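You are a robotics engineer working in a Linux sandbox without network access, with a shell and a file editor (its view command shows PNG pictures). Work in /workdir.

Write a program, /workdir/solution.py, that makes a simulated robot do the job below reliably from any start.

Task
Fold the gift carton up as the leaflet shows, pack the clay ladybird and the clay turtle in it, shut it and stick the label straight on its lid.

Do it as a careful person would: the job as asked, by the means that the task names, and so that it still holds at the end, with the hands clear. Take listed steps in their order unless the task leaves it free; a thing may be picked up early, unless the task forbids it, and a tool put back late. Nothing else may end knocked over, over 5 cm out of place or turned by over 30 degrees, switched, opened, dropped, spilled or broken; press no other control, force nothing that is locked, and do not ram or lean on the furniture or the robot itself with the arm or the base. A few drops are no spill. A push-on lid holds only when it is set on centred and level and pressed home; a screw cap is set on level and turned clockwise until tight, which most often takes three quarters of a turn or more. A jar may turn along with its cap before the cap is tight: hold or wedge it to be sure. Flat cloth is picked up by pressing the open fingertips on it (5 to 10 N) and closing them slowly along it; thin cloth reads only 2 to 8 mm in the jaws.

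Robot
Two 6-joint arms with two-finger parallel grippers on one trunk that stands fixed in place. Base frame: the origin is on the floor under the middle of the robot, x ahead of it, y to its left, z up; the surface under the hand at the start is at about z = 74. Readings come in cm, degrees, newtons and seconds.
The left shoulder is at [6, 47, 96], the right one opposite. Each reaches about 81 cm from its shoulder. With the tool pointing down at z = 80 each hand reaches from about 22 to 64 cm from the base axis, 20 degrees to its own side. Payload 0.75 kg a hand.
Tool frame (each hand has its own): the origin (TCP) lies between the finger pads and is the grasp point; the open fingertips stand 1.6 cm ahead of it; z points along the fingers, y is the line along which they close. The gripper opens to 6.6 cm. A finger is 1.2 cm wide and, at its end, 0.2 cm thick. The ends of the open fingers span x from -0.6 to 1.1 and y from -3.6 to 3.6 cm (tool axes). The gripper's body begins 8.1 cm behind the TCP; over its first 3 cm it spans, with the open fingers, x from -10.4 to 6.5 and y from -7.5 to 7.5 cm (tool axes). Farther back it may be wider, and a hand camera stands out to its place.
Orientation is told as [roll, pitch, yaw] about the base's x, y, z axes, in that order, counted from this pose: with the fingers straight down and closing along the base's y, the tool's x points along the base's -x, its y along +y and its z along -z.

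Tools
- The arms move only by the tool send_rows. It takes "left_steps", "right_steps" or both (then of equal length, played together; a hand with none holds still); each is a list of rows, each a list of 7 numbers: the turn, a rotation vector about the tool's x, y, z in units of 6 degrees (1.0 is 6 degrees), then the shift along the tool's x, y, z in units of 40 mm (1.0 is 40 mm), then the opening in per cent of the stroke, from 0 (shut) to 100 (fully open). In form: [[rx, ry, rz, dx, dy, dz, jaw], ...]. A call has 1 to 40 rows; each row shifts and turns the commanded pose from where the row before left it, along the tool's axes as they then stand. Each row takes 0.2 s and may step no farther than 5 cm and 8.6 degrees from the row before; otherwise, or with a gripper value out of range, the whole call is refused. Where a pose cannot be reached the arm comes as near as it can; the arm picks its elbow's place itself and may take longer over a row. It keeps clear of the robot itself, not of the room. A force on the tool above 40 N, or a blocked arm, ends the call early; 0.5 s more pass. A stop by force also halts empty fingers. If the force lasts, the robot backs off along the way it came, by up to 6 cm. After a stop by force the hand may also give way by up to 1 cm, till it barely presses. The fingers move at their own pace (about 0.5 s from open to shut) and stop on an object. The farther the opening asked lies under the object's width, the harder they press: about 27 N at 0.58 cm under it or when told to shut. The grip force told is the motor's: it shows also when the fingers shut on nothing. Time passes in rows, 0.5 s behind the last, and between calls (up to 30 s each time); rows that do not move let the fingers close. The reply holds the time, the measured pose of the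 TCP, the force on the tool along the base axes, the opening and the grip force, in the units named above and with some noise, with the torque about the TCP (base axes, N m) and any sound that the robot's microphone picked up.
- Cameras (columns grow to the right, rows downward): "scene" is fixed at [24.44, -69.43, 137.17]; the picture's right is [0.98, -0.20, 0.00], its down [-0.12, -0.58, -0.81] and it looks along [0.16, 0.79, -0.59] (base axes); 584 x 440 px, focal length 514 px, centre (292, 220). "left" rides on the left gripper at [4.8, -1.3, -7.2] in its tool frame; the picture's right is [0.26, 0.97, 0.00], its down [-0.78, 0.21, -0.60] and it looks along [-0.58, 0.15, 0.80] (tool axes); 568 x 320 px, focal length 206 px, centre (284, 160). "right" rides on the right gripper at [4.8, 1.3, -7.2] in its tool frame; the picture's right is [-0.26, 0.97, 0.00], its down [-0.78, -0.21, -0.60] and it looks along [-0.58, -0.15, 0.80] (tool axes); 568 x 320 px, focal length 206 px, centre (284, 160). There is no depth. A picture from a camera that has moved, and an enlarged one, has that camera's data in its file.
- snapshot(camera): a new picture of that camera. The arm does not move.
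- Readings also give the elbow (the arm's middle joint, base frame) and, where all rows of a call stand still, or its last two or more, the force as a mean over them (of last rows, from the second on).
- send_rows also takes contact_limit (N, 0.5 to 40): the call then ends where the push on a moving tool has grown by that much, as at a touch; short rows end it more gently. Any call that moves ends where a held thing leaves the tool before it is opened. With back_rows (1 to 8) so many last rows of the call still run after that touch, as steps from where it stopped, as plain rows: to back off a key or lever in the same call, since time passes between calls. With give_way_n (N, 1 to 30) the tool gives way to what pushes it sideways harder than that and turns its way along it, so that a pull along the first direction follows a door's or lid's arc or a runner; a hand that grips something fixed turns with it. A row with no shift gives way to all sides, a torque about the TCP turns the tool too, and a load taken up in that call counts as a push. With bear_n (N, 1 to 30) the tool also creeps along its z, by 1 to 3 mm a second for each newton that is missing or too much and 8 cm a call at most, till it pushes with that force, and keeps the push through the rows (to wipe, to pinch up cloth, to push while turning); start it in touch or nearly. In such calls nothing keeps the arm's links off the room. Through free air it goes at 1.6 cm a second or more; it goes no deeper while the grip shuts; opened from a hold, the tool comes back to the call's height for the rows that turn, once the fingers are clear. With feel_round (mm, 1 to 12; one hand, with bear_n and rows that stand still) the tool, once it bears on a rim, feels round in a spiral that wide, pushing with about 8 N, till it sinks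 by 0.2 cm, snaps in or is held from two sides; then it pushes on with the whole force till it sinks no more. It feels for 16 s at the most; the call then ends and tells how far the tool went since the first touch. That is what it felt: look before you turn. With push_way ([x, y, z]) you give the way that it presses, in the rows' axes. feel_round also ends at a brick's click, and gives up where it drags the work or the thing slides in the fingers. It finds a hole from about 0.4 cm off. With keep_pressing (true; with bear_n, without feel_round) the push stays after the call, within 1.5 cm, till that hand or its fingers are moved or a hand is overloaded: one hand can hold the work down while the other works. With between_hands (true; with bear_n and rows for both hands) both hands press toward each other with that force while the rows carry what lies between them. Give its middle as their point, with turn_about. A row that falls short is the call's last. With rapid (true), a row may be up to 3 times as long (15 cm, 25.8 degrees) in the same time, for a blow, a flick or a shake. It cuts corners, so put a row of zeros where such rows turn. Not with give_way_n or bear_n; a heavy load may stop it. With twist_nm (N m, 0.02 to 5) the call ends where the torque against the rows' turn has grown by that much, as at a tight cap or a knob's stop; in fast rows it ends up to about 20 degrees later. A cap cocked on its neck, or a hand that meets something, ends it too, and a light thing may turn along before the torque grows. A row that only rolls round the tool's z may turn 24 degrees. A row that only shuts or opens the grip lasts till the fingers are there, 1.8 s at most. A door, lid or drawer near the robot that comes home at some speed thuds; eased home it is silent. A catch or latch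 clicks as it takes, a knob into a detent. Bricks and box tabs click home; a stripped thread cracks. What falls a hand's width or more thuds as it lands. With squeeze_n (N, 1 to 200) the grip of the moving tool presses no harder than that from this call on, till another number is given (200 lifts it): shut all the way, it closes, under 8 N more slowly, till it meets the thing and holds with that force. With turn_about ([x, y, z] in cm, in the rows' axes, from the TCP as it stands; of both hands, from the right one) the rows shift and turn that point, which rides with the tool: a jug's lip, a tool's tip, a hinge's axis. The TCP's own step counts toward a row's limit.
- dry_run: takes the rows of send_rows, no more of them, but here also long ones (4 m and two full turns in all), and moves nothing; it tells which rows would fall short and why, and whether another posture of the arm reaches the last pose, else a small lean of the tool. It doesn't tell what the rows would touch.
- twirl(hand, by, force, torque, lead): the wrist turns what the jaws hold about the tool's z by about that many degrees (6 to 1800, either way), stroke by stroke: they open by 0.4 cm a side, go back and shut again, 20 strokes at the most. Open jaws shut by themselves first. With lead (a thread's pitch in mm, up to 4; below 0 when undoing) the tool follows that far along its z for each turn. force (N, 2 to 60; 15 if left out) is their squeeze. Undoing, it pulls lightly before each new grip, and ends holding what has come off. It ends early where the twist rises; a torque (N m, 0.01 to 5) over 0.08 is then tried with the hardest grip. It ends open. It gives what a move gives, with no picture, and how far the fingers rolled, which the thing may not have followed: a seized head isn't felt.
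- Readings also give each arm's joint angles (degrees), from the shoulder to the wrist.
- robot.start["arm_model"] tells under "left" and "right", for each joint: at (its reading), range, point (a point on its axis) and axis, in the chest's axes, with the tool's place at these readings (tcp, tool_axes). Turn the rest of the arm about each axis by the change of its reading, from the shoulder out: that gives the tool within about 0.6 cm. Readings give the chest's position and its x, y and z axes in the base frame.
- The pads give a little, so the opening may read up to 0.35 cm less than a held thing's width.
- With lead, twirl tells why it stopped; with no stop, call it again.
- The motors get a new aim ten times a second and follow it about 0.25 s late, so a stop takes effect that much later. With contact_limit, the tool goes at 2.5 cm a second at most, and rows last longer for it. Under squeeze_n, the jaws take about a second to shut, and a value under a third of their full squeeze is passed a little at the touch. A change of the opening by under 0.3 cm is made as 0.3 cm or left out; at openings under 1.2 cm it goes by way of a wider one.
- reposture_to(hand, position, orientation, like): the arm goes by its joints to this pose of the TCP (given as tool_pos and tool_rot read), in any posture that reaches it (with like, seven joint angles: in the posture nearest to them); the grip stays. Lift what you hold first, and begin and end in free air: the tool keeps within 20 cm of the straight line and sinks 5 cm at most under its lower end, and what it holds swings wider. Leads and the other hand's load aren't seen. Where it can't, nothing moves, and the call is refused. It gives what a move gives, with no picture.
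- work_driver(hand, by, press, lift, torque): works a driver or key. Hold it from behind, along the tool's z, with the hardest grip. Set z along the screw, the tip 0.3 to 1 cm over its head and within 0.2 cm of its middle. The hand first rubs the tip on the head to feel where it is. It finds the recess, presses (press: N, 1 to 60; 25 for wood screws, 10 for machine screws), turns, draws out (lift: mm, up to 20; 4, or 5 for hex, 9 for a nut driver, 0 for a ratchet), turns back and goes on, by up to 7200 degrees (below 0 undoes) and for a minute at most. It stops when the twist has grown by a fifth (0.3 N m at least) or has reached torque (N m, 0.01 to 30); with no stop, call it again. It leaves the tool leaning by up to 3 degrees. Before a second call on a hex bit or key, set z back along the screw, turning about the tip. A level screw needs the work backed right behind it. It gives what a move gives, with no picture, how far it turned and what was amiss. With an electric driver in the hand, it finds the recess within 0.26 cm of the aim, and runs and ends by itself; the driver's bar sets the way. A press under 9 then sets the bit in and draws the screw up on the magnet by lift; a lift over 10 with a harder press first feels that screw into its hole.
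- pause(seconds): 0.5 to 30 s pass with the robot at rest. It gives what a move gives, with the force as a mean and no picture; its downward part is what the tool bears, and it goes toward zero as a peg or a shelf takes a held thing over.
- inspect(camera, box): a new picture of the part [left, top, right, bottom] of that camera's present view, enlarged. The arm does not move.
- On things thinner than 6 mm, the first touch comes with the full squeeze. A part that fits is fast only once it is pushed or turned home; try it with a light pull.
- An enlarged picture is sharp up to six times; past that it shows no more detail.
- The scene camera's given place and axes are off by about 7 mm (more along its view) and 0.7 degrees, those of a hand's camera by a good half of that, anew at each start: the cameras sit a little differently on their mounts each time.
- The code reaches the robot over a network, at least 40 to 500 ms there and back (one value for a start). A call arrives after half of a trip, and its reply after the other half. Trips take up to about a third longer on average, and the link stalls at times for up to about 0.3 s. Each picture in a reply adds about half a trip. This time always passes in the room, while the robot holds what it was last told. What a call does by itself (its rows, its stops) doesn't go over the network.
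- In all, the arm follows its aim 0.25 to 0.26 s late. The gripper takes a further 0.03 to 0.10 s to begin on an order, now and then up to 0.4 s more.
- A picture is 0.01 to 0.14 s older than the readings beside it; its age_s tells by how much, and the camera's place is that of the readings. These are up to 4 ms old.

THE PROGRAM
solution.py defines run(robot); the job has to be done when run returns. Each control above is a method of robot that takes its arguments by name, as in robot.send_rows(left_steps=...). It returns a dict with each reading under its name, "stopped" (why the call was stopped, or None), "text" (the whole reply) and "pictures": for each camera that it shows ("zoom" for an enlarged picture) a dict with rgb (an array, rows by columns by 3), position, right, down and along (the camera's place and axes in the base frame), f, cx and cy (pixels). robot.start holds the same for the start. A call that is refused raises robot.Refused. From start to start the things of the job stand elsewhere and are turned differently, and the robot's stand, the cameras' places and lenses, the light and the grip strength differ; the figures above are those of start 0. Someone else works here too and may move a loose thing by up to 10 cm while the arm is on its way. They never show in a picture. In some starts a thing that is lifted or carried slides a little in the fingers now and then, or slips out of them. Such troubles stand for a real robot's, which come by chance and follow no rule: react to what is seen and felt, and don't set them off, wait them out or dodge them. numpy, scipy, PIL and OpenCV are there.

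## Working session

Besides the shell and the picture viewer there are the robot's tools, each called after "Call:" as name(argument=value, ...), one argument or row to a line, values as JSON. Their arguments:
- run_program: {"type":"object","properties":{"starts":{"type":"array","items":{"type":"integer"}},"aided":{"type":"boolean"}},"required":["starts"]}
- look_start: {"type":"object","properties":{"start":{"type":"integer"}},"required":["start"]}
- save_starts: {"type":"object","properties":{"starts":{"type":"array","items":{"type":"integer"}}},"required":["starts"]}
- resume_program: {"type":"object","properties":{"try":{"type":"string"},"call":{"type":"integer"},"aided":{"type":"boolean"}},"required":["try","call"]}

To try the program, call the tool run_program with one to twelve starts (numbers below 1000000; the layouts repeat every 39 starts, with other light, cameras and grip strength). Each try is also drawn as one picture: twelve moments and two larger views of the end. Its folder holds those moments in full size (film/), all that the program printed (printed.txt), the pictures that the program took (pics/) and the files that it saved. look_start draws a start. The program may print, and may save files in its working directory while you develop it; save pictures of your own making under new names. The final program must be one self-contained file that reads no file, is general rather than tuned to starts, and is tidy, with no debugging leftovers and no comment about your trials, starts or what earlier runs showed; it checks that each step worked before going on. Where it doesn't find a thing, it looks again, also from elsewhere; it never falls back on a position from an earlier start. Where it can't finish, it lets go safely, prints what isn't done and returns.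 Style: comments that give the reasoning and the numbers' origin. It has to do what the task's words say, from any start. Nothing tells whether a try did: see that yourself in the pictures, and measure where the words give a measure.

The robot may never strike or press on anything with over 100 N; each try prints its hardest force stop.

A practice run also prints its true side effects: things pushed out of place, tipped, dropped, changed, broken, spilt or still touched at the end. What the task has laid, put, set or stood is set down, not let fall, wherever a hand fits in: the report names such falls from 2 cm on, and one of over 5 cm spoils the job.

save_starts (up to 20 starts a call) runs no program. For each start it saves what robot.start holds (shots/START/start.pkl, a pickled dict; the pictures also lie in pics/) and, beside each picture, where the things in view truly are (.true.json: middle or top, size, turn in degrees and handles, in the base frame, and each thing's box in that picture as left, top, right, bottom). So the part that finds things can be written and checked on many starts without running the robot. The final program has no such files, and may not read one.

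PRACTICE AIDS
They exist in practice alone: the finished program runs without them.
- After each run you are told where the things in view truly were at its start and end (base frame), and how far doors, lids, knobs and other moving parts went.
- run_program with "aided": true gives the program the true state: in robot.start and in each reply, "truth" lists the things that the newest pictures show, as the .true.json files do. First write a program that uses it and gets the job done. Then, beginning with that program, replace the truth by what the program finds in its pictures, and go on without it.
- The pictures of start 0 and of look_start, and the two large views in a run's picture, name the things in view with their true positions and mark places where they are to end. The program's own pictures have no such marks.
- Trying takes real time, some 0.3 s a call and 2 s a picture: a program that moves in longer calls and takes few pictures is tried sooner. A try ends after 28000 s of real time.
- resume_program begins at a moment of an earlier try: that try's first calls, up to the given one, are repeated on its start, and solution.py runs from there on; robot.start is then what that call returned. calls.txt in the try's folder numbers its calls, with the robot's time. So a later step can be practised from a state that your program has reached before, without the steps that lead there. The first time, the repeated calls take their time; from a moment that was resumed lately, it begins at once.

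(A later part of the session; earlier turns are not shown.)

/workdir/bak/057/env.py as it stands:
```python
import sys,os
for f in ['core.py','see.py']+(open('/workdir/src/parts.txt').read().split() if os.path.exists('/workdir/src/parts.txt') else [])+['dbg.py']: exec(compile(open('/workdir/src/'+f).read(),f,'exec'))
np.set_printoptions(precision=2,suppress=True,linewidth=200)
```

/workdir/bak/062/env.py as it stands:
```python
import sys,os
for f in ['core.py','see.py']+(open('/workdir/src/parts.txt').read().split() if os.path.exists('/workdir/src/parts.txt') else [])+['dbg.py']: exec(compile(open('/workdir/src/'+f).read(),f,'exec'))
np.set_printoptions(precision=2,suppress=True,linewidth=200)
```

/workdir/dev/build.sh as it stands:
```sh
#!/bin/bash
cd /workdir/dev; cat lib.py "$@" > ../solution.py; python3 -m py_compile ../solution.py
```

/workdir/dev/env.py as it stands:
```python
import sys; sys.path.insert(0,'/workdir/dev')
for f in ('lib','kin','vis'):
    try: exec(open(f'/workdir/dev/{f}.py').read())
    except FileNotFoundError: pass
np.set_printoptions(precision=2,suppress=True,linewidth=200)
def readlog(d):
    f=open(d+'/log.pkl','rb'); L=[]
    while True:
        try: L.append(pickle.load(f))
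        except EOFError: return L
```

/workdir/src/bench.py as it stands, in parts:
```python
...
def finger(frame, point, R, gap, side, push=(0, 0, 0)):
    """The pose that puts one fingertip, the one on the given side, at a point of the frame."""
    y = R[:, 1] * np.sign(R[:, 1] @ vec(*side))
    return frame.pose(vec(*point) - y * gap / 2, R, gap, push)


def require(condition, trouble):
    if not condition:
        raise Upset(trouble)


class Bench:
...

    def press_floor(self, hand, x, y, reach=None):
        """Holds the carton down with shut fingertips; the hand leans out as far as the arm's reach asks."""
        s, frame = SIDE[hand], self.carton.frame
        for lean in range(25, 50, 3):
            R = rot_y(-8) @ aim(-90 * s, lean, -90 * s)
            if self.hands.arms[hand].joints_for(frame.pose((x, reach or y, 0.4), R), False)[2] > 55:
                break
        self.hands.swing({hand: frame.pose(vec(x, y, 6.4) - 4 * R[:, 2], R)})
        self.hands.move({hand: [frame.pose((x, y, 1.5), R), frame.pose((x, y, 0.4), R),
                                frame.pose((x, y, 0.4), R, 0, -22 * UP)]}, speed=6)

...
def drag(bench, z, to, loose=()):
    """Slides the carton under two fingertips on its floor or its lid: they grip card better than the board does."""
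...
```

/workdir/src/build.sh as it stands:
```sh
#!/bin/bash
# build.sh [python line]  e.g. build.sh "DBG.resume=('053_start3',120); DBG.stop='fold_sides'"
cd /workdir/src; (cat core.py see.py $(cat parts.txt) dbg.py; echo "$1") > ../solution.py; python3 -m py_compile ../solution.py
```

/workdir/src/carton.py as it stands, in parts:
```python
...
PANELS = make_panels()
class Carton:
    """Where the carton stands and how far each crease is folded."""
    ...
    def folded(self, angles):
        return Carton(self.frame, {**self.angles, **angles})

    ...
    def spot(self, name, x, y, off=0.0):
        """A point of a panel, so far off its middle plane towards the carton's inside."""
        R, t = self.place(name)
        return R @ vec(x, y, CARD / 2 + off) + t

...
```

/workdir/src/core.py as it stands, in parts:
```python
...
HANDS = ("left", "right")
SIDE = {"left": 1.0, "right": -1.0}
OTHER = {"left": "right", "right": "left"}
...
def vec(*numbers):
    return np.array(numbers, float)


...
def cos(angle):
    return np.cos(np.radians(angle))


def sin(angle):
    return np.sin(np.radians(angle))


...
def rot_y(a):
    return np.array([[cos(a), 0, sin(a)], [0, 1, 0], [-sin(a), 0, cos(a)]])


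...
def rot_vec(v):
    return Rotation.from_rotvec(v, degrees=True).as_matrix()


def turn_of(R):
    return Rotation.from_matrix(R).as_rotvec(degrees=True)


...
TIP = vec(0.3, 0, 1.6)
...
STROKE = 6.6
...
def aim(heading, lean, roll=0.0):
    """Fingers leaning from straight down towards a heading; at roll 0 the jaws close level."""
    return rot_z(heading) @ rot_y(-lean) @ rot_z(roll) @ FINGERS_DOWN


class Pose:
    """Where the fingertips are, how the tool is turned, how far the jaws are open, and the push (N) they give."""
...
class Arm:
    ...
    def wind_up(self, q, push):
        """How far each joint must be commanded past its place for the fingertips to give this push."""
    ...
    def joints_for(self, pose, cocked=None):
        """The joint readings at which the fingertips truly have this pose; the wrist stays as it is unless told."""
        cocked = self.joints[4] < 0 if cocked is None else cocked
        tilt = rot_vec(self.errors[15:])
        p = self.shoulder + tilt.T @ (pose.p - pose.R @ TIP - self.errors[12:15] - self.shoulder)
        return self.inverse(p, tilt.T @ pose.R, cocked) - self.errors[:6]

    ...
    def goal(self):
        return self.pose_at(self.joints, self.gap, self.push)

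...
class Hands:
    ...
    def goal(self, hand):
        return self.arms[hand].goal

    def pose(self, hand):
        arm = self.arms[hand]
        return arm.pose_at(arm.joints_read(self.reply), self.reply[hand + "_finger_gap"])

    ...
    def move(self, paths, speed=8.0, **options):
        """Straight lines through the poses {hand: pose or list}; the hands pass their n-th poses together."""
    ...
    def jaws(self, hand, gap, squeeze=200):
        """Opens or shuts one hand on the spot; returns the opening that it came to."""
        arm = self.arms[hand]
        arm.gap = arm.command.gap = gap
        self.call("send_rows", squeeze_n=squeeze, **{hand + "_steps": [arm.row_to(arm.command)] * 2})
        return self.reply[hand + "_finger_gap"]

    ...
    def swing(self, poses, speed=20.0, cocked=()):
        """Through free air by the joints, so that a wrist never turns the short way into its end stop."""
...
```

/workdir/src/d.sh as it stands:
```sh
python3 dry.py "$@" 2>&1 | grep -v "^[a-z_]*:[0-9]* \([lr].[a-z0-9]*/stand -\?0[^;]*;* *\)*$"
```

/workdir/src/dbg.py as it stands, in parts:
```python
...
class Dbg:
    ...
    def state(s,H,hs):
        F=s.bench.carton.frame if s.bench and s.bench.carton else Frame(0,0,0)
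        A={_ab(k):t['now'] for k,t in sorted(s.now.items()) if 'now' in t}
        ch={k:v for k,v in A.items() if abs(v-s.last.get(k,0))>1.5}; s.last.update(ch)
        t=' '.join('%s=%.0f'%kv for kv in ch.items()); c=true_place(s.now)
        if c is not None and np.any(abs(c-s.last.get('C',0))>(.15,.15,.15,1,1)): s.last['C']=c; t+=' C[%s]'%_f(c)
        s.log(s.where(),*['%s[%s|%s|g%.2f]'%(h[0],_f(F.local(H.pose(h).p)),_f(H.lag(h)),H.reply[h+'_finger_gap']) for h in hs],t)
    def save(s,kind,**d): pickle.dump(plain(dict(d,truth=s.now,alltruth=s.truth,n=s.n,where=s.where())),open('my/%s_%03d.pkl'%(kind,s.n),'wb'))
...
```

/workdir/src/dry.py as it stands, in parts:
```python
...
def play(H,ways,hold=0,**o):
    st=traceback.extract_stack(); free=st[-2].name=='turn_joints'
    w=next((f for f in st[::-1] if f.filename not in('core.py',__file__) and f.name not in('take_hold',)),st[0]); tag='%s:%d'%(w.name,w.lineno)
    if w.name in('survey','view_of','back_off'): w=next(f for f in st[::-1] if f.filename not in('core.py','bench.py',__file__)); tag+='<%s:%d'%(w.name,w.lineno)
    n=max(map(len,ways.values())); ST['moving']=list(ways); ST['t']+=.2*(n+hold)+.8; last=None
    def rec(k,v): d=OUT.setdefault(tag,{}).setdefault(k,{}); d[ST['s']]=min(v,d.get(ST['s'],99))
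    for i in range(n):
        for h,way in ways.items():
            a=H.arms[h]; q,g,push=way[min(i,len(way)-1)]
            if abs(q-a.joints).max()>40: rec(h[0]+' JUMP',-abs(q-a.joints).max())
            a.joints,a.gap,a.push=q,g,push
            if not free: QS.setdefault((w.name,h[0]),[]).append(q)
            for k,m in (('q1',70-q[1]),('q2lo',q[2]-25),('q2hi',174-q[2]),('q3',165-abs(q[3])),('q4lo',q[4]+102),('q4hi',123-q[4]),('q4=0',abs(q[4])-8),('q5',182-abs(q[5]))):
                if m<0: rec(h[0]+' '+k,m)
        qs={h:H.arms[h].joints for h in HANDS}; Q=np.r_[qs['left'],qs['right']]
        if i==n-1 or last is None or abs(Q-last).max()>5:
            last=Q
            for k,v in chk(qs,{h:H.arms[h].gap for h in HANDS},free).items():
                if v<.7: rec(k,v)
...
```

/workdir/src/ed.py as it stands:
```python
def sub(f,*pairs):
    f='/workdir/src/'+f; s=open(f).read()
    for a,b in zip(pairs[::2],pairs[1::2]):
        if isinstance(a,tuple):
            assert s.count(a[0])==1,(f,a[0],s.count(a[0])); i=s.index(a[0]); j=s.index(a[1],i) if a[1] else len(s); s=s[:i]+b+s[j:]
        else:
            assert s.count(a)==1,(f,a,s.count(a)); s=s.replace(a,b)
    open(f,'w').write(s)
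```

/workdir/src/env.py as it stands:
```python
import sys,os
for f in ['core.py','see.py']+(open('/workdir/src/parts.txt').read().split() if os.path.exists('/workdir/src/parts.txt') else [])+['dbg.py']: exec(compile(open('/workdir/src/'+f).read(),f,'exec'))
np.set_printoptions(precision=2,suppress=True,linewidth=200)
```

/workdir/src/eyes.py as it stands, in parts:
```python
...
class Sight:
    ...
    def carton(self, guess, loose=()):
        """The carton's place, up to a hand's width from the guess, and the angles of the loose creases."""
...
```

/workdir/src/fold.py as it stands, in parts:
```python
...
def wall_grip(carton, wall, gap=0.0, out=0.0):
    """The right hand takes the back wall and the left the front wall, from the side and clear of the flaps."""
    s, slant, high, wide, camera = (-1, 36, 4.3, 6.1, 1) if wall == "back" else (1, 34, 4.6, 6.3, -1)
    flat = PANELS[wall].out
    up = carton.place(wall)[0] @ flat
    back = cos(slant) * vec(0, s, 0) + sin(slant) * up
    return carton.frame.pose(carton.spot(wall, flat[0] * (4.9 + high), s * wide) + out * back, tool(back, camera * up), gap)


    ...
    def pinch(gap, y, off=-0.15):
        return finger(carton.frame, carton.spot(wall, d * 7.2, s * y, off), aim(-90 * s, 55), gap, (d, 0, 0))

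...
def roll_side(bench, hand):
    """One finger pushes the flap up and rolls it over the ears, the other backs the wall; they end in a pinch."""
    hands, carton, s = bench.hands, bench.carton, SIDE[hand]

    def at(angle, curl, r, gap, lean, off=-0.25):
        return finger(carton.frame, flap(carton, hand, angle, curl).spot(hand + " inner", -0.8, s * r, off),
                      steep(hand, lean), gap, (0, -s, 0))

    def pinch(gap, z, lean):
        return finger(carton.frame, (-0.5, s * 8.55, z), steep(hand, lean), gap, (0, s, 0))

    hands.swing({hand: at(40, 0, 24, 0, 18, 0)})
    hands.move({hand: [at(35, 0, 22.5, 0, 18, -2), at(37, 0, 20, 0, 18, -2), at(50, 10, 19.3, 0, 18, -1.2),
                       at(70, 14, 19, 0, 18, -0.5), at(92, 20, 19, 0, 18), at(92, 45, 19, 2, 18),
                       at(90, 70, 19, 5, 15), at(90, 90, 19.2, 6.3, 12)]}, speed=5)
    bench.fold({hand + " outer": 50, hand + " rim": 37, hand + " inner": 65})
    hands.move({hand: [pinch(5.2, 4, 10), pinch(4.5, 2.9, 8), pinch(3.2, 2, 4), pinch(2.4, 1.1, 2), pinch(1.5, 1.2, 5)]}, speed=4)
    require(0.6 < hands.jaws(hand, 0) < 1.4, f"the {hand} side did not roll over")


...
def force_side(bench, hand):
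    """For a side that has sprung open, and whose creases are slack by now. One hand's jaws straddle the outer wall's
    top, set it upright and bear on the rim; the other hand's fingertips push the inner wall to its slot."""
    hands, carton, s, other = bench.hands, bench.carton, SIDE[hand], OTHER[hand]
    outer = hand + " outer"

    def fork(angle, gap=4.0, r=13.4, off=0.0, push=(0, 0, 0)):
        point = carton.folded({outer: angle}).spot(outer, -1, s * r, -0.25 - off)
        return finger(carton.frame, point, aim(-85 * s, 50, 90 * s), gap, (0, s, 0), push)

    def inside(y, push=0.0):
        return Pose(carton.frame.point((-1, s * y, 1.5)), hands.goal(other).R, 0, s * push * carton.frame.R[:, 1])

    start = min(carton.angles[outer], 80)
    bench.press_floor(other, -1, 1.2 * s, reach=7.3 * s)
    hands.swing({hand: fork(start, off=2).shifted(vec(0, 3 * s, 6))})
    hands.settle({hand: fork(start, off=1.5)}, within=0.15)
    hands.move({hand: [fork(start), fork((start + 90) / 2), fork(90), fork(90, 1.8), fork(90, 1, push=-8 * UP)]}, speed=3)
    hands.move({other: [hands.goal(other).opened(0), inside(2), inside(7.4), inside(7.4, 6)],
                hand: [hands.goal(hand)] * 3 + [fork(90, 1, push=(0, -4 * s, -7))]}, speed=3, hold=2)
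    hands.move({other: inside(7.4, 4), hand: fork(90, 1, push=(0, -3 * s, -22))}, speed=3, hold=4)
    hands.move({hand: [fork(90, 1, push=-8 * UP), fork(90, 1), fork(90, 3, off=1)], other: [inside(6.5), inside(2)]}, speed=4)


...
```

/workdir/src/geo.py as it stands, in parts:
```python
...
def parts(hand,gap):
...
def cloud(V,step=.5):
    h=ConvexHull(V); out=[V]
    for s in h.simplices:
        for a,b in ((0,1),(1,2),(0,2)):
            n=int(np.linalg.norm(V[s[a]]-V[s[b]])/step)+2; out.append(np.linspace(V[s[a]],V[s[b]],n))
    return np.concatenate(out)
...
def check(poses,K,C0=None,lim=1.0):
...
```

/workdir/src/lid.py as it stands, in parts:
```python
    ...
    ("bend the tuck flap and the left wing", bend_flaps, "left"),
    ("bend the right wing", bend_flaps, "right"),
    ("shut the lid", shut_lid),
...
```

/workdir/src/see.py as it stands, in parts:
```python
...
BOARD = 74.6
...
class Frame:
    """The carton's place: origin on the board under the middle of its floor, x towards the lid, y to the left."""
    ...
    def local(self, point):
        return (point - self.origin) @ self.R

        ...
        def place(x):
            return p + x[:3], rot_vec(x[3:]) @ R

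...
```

View /workdir/runs/062_start4/film/05_163s.png

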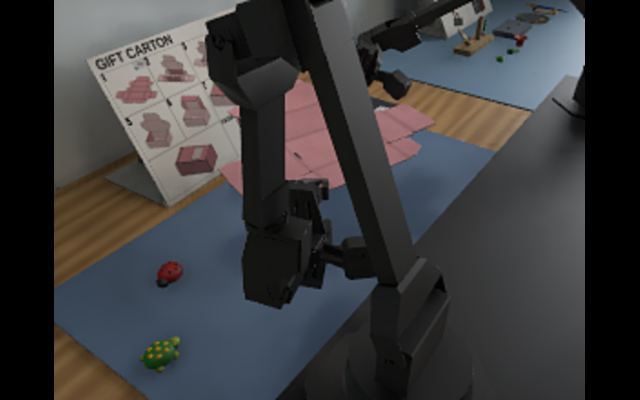

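```bash
cd /workdir/src; sed -n 1,40p geo.py | cut -c1-240; cat > /tmp/a.py <<'E'
import sys; sys.path.insert(0,'/workdir/src')
import env,geo
from geo import *
K=Carton(Frame(33,0,0)); frame=K.frame
raised = K.folded({"back": 62})
flat = aim(72, 62, 90)
roll = turn_of(flat.T @ frame.R.T @ env.wall_grip(raised, "back").R)
def wedge(angle):
    late = np.interp(angle, (20, 62), (0, 1))
    point = K.folded({"back": angle}).spot("back", 9.8 - 0.6 * late, -7.3 + 0.8 * late, 0.05 - 0.003 * angle)
    return env.finger(frame, point, flat @ rot_vec(np.interp(angle, (15, 62), (0, 1)) * roll), STROKE,(sin(angle), 0, -cos(angle)))
poly=PANELS['right wing'].corners[:,:2].astype(np.float32)
def rep(tag,pose,a):
    R,t=K.folded({'back':a}).place('right wing')
    for n,V in parts('right',pose.gap).items():
        if n[:2] in('f+','f-'): continue
        P=cloud(V-TIP,.3)@pose.R.T+pose.p; L=(frame.local(P)-t)@R
        d=min(-cv2.pointPolygonTest(poly,(float(x),float(y)),True) for x,y,_ in L)
        print(tag,n,'inplane %.1f'%d,'off %.1f..%.1f'%(L[:,2].min(),L[:,2].max()),'z %.1f'%(P[:,2].min()-BOARD),end=' | ') if d<2 or P[:,2].min()-BOARD<2 else 0
    print()
for a in (20,30,40,50,62): rep(a,wedge(a),a)
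rep('grip',env.wall_grip(raised,'back'),62)
E
python3 /tmp/a.py
```

```text
# offline clearance checker
from env import *
from scipy.spatial import ConvexHull
import itertools
def box(x,y,z): return np.array(list(itertools.product(x,y,z)),float)
def parts(hand,gap):
    P={}
    for s,n in ((1,'f+'),(-1,'f-')):
        g=gap/2
        P[n]=np.array([(x,s*(g+y),1.6) for x in(-.2,.8) for y in(0,.2)]+[(x,s*(g+y),-4.4) for x in(-2.6,2.9) for y in(.3,2.5)]+[(x,s*(g+y),-8.1) for x in(-2.6,2.9) for y in(.3,2.7)])
    P['rail']=box((-2.6,2.6),(-7.5,7.5),(-8.1,-10))
    yc=-1.3*SIDE[hand]
    P['cam']=box((2.6,6.5),(yc-1,yc+1),(-7.2,-9.2))
    P['d405']=np.r_[box((-10.4,),(-2.1,2.1),(-9.5,)),box((-11,),(-2.1,2.1),(-12,)),box((-2,),(-2.1,2.1),(-11,-14)),box((-6.3,),(-2.1,2.1),(-11,-14))]
    P['wrist']=box((-3,3),(-3,3),(-10,-22))
    return P
def cloud(V,step=.5):
    h=ConvexHull(V); out=[V]
    for s in h.simplices:
        for a,b in ((0,1),(1,2),(0,2)):
            n=int(np.linalg.norm(V[s[a]]-V[s[b]])/step)+2; out.append(np.linspace(V[s[a]],V[s[b]],n))
    return np.concatenate(out)
def sd(V,pts):
    e=ConvexHull(V).equations; return (pts@e[:,:3].T+e[:,3]).max(1).min()
def panel_cloud(name,step=.4):
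    c=PANELS[name].corners; out=[np.linspace(a,b,int(np.linalg.norm(a-b)/step)+2) for a,b in zip(c,np.roll(c,-1,0))]
    g=[(x,y,.15) for x in np.arange(c[:,0].min(),c[:,0].max(),.7) for y in np.arange(c[:,1].min(),c[:,1].max(),.7) if cv2.pointPolygonTest(c[:,:2].astype(np.float32),(x,y),False)>0]
    return np.concatenate(out+[np.array(g).reshape(-1,3)])
PC={n:panel_cloud(n) for n in PANELS}
START=pickle.load(open('/workdir/shots/3/start.pkl','rb')); ARMS={h:Arm(h,START) for h in HANDS}
def world(hand,pose):
    W={n:(V-TIP)@pose.R.T+pose.p for n,V in parts(hand,pose.gap).items()}
    a=ARMS[hand]; q=a.joints_for(pose); up=rot_z(q[0])@rot_y(q[1]); fo=up@rot_y(q[2]); el=a.shoulder+up@UPPER_ARM
    W['fore']=box((-2.5,2.5),(-3,3),(0,30))@fo.T+el
    return W
def room(C0):
    return {'stand':box((0,18),(-70,70),(74,83.3)),'feeder':box((C0[0]+9.2,C0[0]+21),(C0[1]-38,C0[1]-26),(74,82.1)),'label':box((C0[0]+6.7,C0[0]+10),(C0[1]-34.5,C0[1]-29.5),(82,82.2))}
def check(poses,K,C0=None,lim=1.0):
    W={h:world(h,p) for h,p in poses.items()}; out=[]
    env=room(C0 if C0 is not None else (K.frame.x,K.frame.y))
20 rail inplane -0.7 off 0.9..15.6 z 2.2 | 
30 rail inplane -1.1 off -0.0..15.1 z 2.2 | 30 cam inplane 1.3 off 3.2..6.7 z 7.8 | 
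40 rail inplane -1.0 off -1.3..14.3 z 2.7 | 40 cam inplane 0.2 off 2.5..5.8 z 8.7 | 
50 rail inplane -0.4 off -2.6..13.0 z 3.5 | 50 cam inplane -0.4 off 1.8..4.6 z 9.6 | 
62 rail inplane 0.8 off -4.2..10.8 z 4.9 | 62 cam inplane -0.8 off 1.0..3.0 z 10.6 | 
grip rail inplane 0.4 off -7.4..7.7 z 3.4 | grip cam inplane -1.0 off -2.2..-0.1 z 9.1 | grip d405 inplane 5.4 off -2.0..2.3 z 1.1 | grip wrist inplane 1.7 off -2.9..3.2 z 6.2 | 
```

```bash
cd /workdir/src; sed -n 40,60p geo.py | cut -c1-200; grep -h "press_floor+8" ../runs/062_start{0,9,18,22,27,29,4}/log.txt | cut -c1-120; cat > /tmp/a.py <<'E'
import sys; sys.path.insert(0,'/workdir/src')
import env,geo
from geo import *
for Y,h in((15,'left'),(0,'left'),(15,'right'),(0,'right')):
  K=Carton(Frame(35.5,Y,0),{'front':76,'back':77,'left front ear':101,'left back ear':101}); frame=K.frame; s=SIDE[h]
  for lean in range(25,50,3):
    R = rot_y(-8) @ aim(-90 * s, lean, -90 * s); P=frame.pose((0,-1.5*s,.4),R)
    q=ARMS[h].joints_for(P,False)
    if q[2]>55: break
  print(Y,h,lean,q.round(),ARMS[h].wind_up(q,vec(0,0,-22)).round(1),check({h:P},K,lim=1.5))
E
python3 /tmp/a.py
```

```text
    env=room(C0 if C0 is not None else (K.frame.x,K.frame.y))
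    pcs={n:K.frame.point(PC[n]@K.place(n)[0].T+K.place(n)[1]) for n in PANELS}
    for h,w in W.items():
        if not ARMS[h].reaches(poses[h]): out.append('%s UNREACH %s'%(h[0],np.round(ARMS[h].joints_for(poses[h]))))
        for n,V in w.items():
            d=V[:,2].min()-BOARD
            if d<lim and n[0]!='f': out.append('%s.%s/board %.1f'%(h[0],n,d))
            cl=cloud(V)
            for m,U in env.items():
                d=min(sd(U,cl),sd(V,cloud(U,1.)))
                if d<lim: out.append('%s.%s/%s %.1f'%(h[0],n,m,d))
            for m,pc in pcs.items():
                d=sd(V,pc)-.15
                if d<(lim if n[:2] not in('f+','f-') else .3): out.append('%s.%s/%s %.1f'%(h[0],n,m,d))
            if h=='left' and 'right' in W:
                for m,U in W['right'].items():
                    if np.linalg.norm(U.mean(0)-V.mean(0))<30:
                        d=min(sd(U,cl),sd(V,cloud(U)))
                        if d<lim+.5: out.append('l.%s/r.%s %.1f'%(n,m,d))
    return out
def draw(poses,K,C0=None,text='',S=9,size=380):
96 press_floor+8 r[-0.1 1.3 0.4|-0.1 -0.2 -0.0|g0.00] 
126 press_floor+8 l[-0.3 -1.1 0.2|-0.3 0.4 -0.2|g0.00] 
101 press_floor+8 r[0.0 1.2 0.3|0.0 -0.3 -0.1|g0.00] 
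129 press_floor+8 l[-0.2 -1.3 0.2|-0.2 0.2 -0.2|g0.00] 
77 press_floor+8 r[-0.3 1.4 0.2|-0.3 -0.1 -0.2|g0.00] 
105 press_floor+8 l[0.1 -1.1 0.3|0.1 0.4 -0.1|g0.00] 
88 press_floor+8 r[-0.1 1.3 0.2|-0.1 -0.2 -0.2|g0.00] 
117 press_floor+8 l[0.1 -1.1 0.2|0.1 0.4 -0.1|g0.00] fw=84
110 press_floor+8 r[-0.1 1.3 0.3|-0.1 -0.2 -0.1|g0.00] 
139 press_floor+8 l[0.1 -1.3 0.2|0.1 0.1 -0.2|g0.00] lfe=111
226 ## Upset press_floor+8 stopped in row 11 (right hand): the force on the tool passed its limit at 48 N (the readings 
226 press_floor+8 r[-0.6 2.1 3.6|-0.0 0.1 0.1|g0.00] riw=96 rwt=83 C[36.3 15.9 74.7 -4.0 0.0]
234 ## Upset press_floor+8 stopped in row 11 (right hand): the force on the tool passed its limit at 43 N (the readings 
234 press_floor+8 r[-0.5 2.1 3.5|0.0 -0.0 -0.0|g0.00]  C[36.9 17.2 74.7 -5.0 0.0]
247 ## Upset press_floor+8 stopped in row 11 (right hand): the force on the tool passed its limit at 47 N (the readings 
247 press_floor+8 r[-0.4 2.0 3.5|0.0 -0.1 -0.1|g0.00] riw=93 rwt=86 C[37.0 16.5 74.7 -2.0 0.0]
77 press_floor+8 r[-0.1 1.2 0.4|-0.1 -0.3 -0.0|g0.00] 
106 press_floor+8 l[-0.1 -1.1 0.2|-0.1 0.4 -0.2|g0.00] 
121 press_floor+8 r[-0.0 1.2 0.3|-0.0 -0.3 -0.1|g0.00] 
152 ## Upset press_floor+8 stopped in row 12 (left hand): the force on the tool passed its limit at 56 N (the readings a
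152 press_floor+8 l[-0.1 -1.1 0.6|-0.0 0.1 -0.0|g0.02] bw=77 lfe=98
158 press_floor+8 l[-0.1 -1.2 0.7|-0.1 0.2 0.3|g0.00] fw=73 lfe=96
168 press_floor+8 l[-0.2 -1.2 0.7|-0.2 0.2 0.3|g0.00] 
216 press_floor+8 l[-0.3 -1.3 0.2|-0.3 0.1 -0.2|g0.00] 
15 left 25 [-43.  29. 118. -53.  16. 188.] [ 0.   2.1  1.4  3.2  0.7 -0.2] ['l UNREACH [-43.  29. 118. -53.  16. 188.]', 'l.f+/floor 0.1', 'l.f-/floor -0.0', 'l.rail/left front ear 0.3', 'l.rail/left back ear 1.5', 'l.cam/lid 1.1']
0 left 25 [-56.  43.  88. -18.  25. 140.] [ 0.   2.7  1.8  2.5  2.8 -0.2] ['l.f+/floor 0.1', 'l.f-/floor -0.0', 'l.rail/left front ear 0.3', 'l.rail/left back ear 1.5', 'l.cam/lid 1.1']
15 right 43 [  61.   62.   56.   36.   24. -150.] [ 0.   3.3  2.3 -5.5  3.4  0.3] ['r.f+/floor 0.0', 'r.f-/floor 0.0', 'r.rail/right outer 1.1', 'r.cam/back 0.5', 'r.cam/lid 0.6', 'r.cam/right wing 0.7', 'r.d405/front 0.8', 'r.d405/right front ear 0.8']
0 right 25 [  56.   43.   88.   18.   25. -140.] [ 0.   2.7  1.8 -2.5  2.8  0.2] ['r.f+/floor 0.1', 'r.f-/floor 0.1', 'r.cam/lid 1.1']
```

```bash
cd /workdir/src
PYTHONPATH=.:$PYTHONPATH python3 - <<'E'
from ed import sub
sub('fold.py',"(-1, 36, 4.3, 6.1, 1)","(-1, 35, 4.9, 6.4, 1)",
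"9.8 - 0.6 * late, -7.3 + 0.8 * late","9.8 + 0.2 * late, -7.3 + 0.6 * late",
"""    hands.move({hand: [pinch(5.2, 4, 10), pinch(4.5, 2.9, 8), pinch(3.2, 2, 4), pinch(2.4, 1.1, 2), pinch(1.5, 1.2, 5)]}, speed=4)
    require(0.6 < hands.jaws(hand, 0) < 1.4, f"the {hand} side did not roll over")
""","""    hands.move({hand: [pinch(5.2, 4, 10), pinch(4.5, 2.9, 8), pinch(3.5, 1.9, 4)]}, speed=4)
    # The tab has to ride over the floor: jaws that shut on their way up lift it, on their way down they would jam it.
    for _ in range(3):
        hands.move({hand: [pinch(3, 1, 2)] * 3 + [pinch(2.4, 1.1, 2), pinch(1.5, 1.4, 4), pinch(0.9, 1.6, 5)]}, speed=4)
        if hands.jaws(hand, 0) < 1.4:
            break
    require(0.6 < hands.pose(hand).gap < 1.4, f"the {hand} side did not roll over")
""")
sub('bench.py',"range(25, 50, 3)","range(16, 50, 3)")
sub('dbg.py',"H.reply[h+'_finger_gap']) for h in hs],t)","H.reply[h+'_finger_gap']) for h in hs],t,*['F%s=%.0f'%(h[0],np.linalg.norm(H.reply[h+'_ft_force'])) for h in HANDS if np.linalg.norm(H.reply[h+'_ft_force'])>30])")
E
Q=press_floor T="press_floor|fold_ear|pry|overfold|both_to|force" ./d.sh 4 29 3 2>&1 | cut -c1-250
```

```text
4 press_floor r 45..61 55..76 26..66 18..29 -181..-141
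4 press_floor l 15..29 112..115 -14..-9 20..34 140..146
29 press_floor r 33..45 79..83 2..2 35..46 -124..-123
29 press_floor l 33..45 79..83 -2..-2 35..46 123..124
3 press_floor r 35..47 75..79 1..2 37..48 -123..-122
3 press_floor l 30..43 84..87 -3..-2 33..44 124..126
fold_ear:182 l.rail/stand 0.1@4x3; r.rail/stand 0.4@4x3; r.rail/feeder 0.3@4; r.wrist/feeder 0.6@4
fold_ear:181 r.rail/stand 0.4@4x3; r.rail/feeder -0.1@4; l.rail/stand 0.6@3x2
force_side:321 l.f+/r.f+ -0.8@29x3; l.rail/r.f+ -0.7@3x3; l.f+/r.f- 0.1@29x3; l.rail/r.rail 0.6@29x3; l.rail/r.cam 0.6@29x3; r.rail/board 0.7@4; r q1 -1.8@4; l.f-/r.rail -0.7@3x2; l.f-/r.f- -0.8@3x2; l.cam/r.rail 0.6@29x2
force_side:323 l.f+/r.f+ -0.8@29x3; l.f+/r.f- 0.1@29x3; l.rail/r.f+ -0.7@3x3; l.rail/r.rail 0.6@29x3; l.rail/r.cam 0.6@29x3; r q1 -1.8@4; l.f-/r.f- -0.8@29x2; l.f-/r.rail -0.7@3x2; l.cam/r.rail 0.6@29x2
force_side:324 l.f+/r.f+ -0.3@3x3; l.f+/r.f- 0.4@4x3; l.rail/r.f+ -0.4@3x3; r q1 -0.3@4; l.f-/r.f- -0.3@3x2; l.f-/r.rail -0.4@3x2
press_floor:91 r.rail/board 0.7@4
t 856.3000000000004
```

```bash
cd /workdir/src; PYTHONPATH=.:$PYTHONPATH python3 - <<'E'
from ed import sub
sub('bench.py',('    def press_floor(','        self.hands.swing({hand: frame.pose(vec(x, y, 6.4)'),
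'''    def leaning(self, hand, point, least):
        """For a hand inside the carton: camera off the lid, and leaning as far as the arm's reach asks."""
        for lean in range(least, 50, 3):
            R = rot_y(-8) @ aim(-90 * SIDE[hand], lean, -90 * SIDE[hand])
            if self.hands.arms[hand].joints_for(self.carton.frame.pose(point, R), False)[2] > 55:
                break
        return R

    def press_floor(self, hand, x, y):
        """Holds the carton down with shut fingertips."""
        frame, R = self.carton.frame, self.leaning(hand, (x, y, 0.4), 16)
''')
E
grep -n -A16 "def press_floor" bench.py; cat ed.py
```

```text
91:    def press_floor(self, hand, x, y):
92-        """Holds the carton down with shut fingertips."""
93-        frame, R = self.carton.frame, self.leaning(hand, (x, y, 0.4), 16)
94-        self.hands.swing({hand: frame.pose(vec(x, y, 6.4) - 4 * R[:, 2], R)})
95-        self.hands.move({hand: [frame.pose((x, y, 1.5), R), frame.pose((x, y, 0.4), R),
96-                                frame.pose((x, y, 0.4), R, 0, -22 * UP)]}, speed=6)
97-
98-    def take_hold(self, hand, pose_for, least=ONE_CARD):
99-        """Comes down over upright card and grips it; pose_for(gap, out) gives the poses."""
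100-        self.hands.settle({hand: pose_for(3, 5)})
101-        self.hands.move({hand: pose_for(3, 0)}, speed=5)
102-        require(self.hands.jaws(hand, 0) > least, "the jaws missed the card")
103-
104-    def let_go(self, hand):
105-        """Sets down what it alone carries, and leaves in the plane of the open jaws, so that card slides out of them."""
106-        hands, arm = self.hands, self.hands.arms[hand]
107-        rest, arm.rest = arm.rest, None
def sub(f,*pairs):
    f='/workdir/src/'+f; s=open(f).read()
    for a,b in zip(pairs[::2],pairs[1::2]):
        if isinstance(a,tuple):
            assert s.count(a[0])==1,(f,a[0],s.count(a[0])); i=s.index(a[0]); j=s.index(a[1],i) if a[1] else len(s); s=s[:i]+b+s[j:]
        else:
            assert s.count(a)==1,(f,a,s.count(a)); s=s.replace(a,b)
    open(f,'w').write(s)
```

```bash
cd /workdir/src; PYTHONPATH=.:$PYTHONPATH python3 - <<'E'
from ed import sub
sub('fold.py','''    hands, carton, s, other = bench.hands, bench.carton, SIDE[hand], OTHER[hand]
    outer = hand + " outer"
''','''    hands, carton, s, other = bench.hands, bench.carton, SIDE[hand], OTHER[hand]
    outer = hand + " outer"
    if hand == "left" and carton.frame.y > 6.5:  # reaching so far, the right hand would lie on the finished side
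        carton = drag(bench, 0.4, Frame(bench.place.x, 4, 0), [outer, "left inner"])
''',
'''        return Pose(carton.frame.point((-1, s * y, 1.5)), hands.goal(other).R, 0, s * push * carton.frame.R[:, 1])
''','''        point = vec(-1, s * y, 1.5)
        return carton.frame.pose(point, bench.leaning(other, point, 16 if y < 3 else 28), 0, (0, s * push, 0))
''',"bench.press_floor(other, -1, 1.2 * s, reach=7.3 * s)","bench.press_floor(other, -1, 1.2 * s)")
E
T="press_floor|force" ./d.sh 4 29 3 2>&1 | cut -c1-250; ./build.sh
```

```text
force_side:324 l.f+/r.f+ 0.2@4x3; l.f+/r.f- 0.6@4x3; l.f-/r.f- 0.2@4x3
force_side:326 l.f+/r.f+ 0.2@4x3; l.f+/r.f- 0.6@4x3; l.f-/r.f- 0.2@4x3
force_side:327 l.f+/r.f+ 0.6@29x3; l.f-/r.f- 0.6@29x3
survey:49<force_side:309 l.f+/carton 0.6@4
t 856.3000000000004
```

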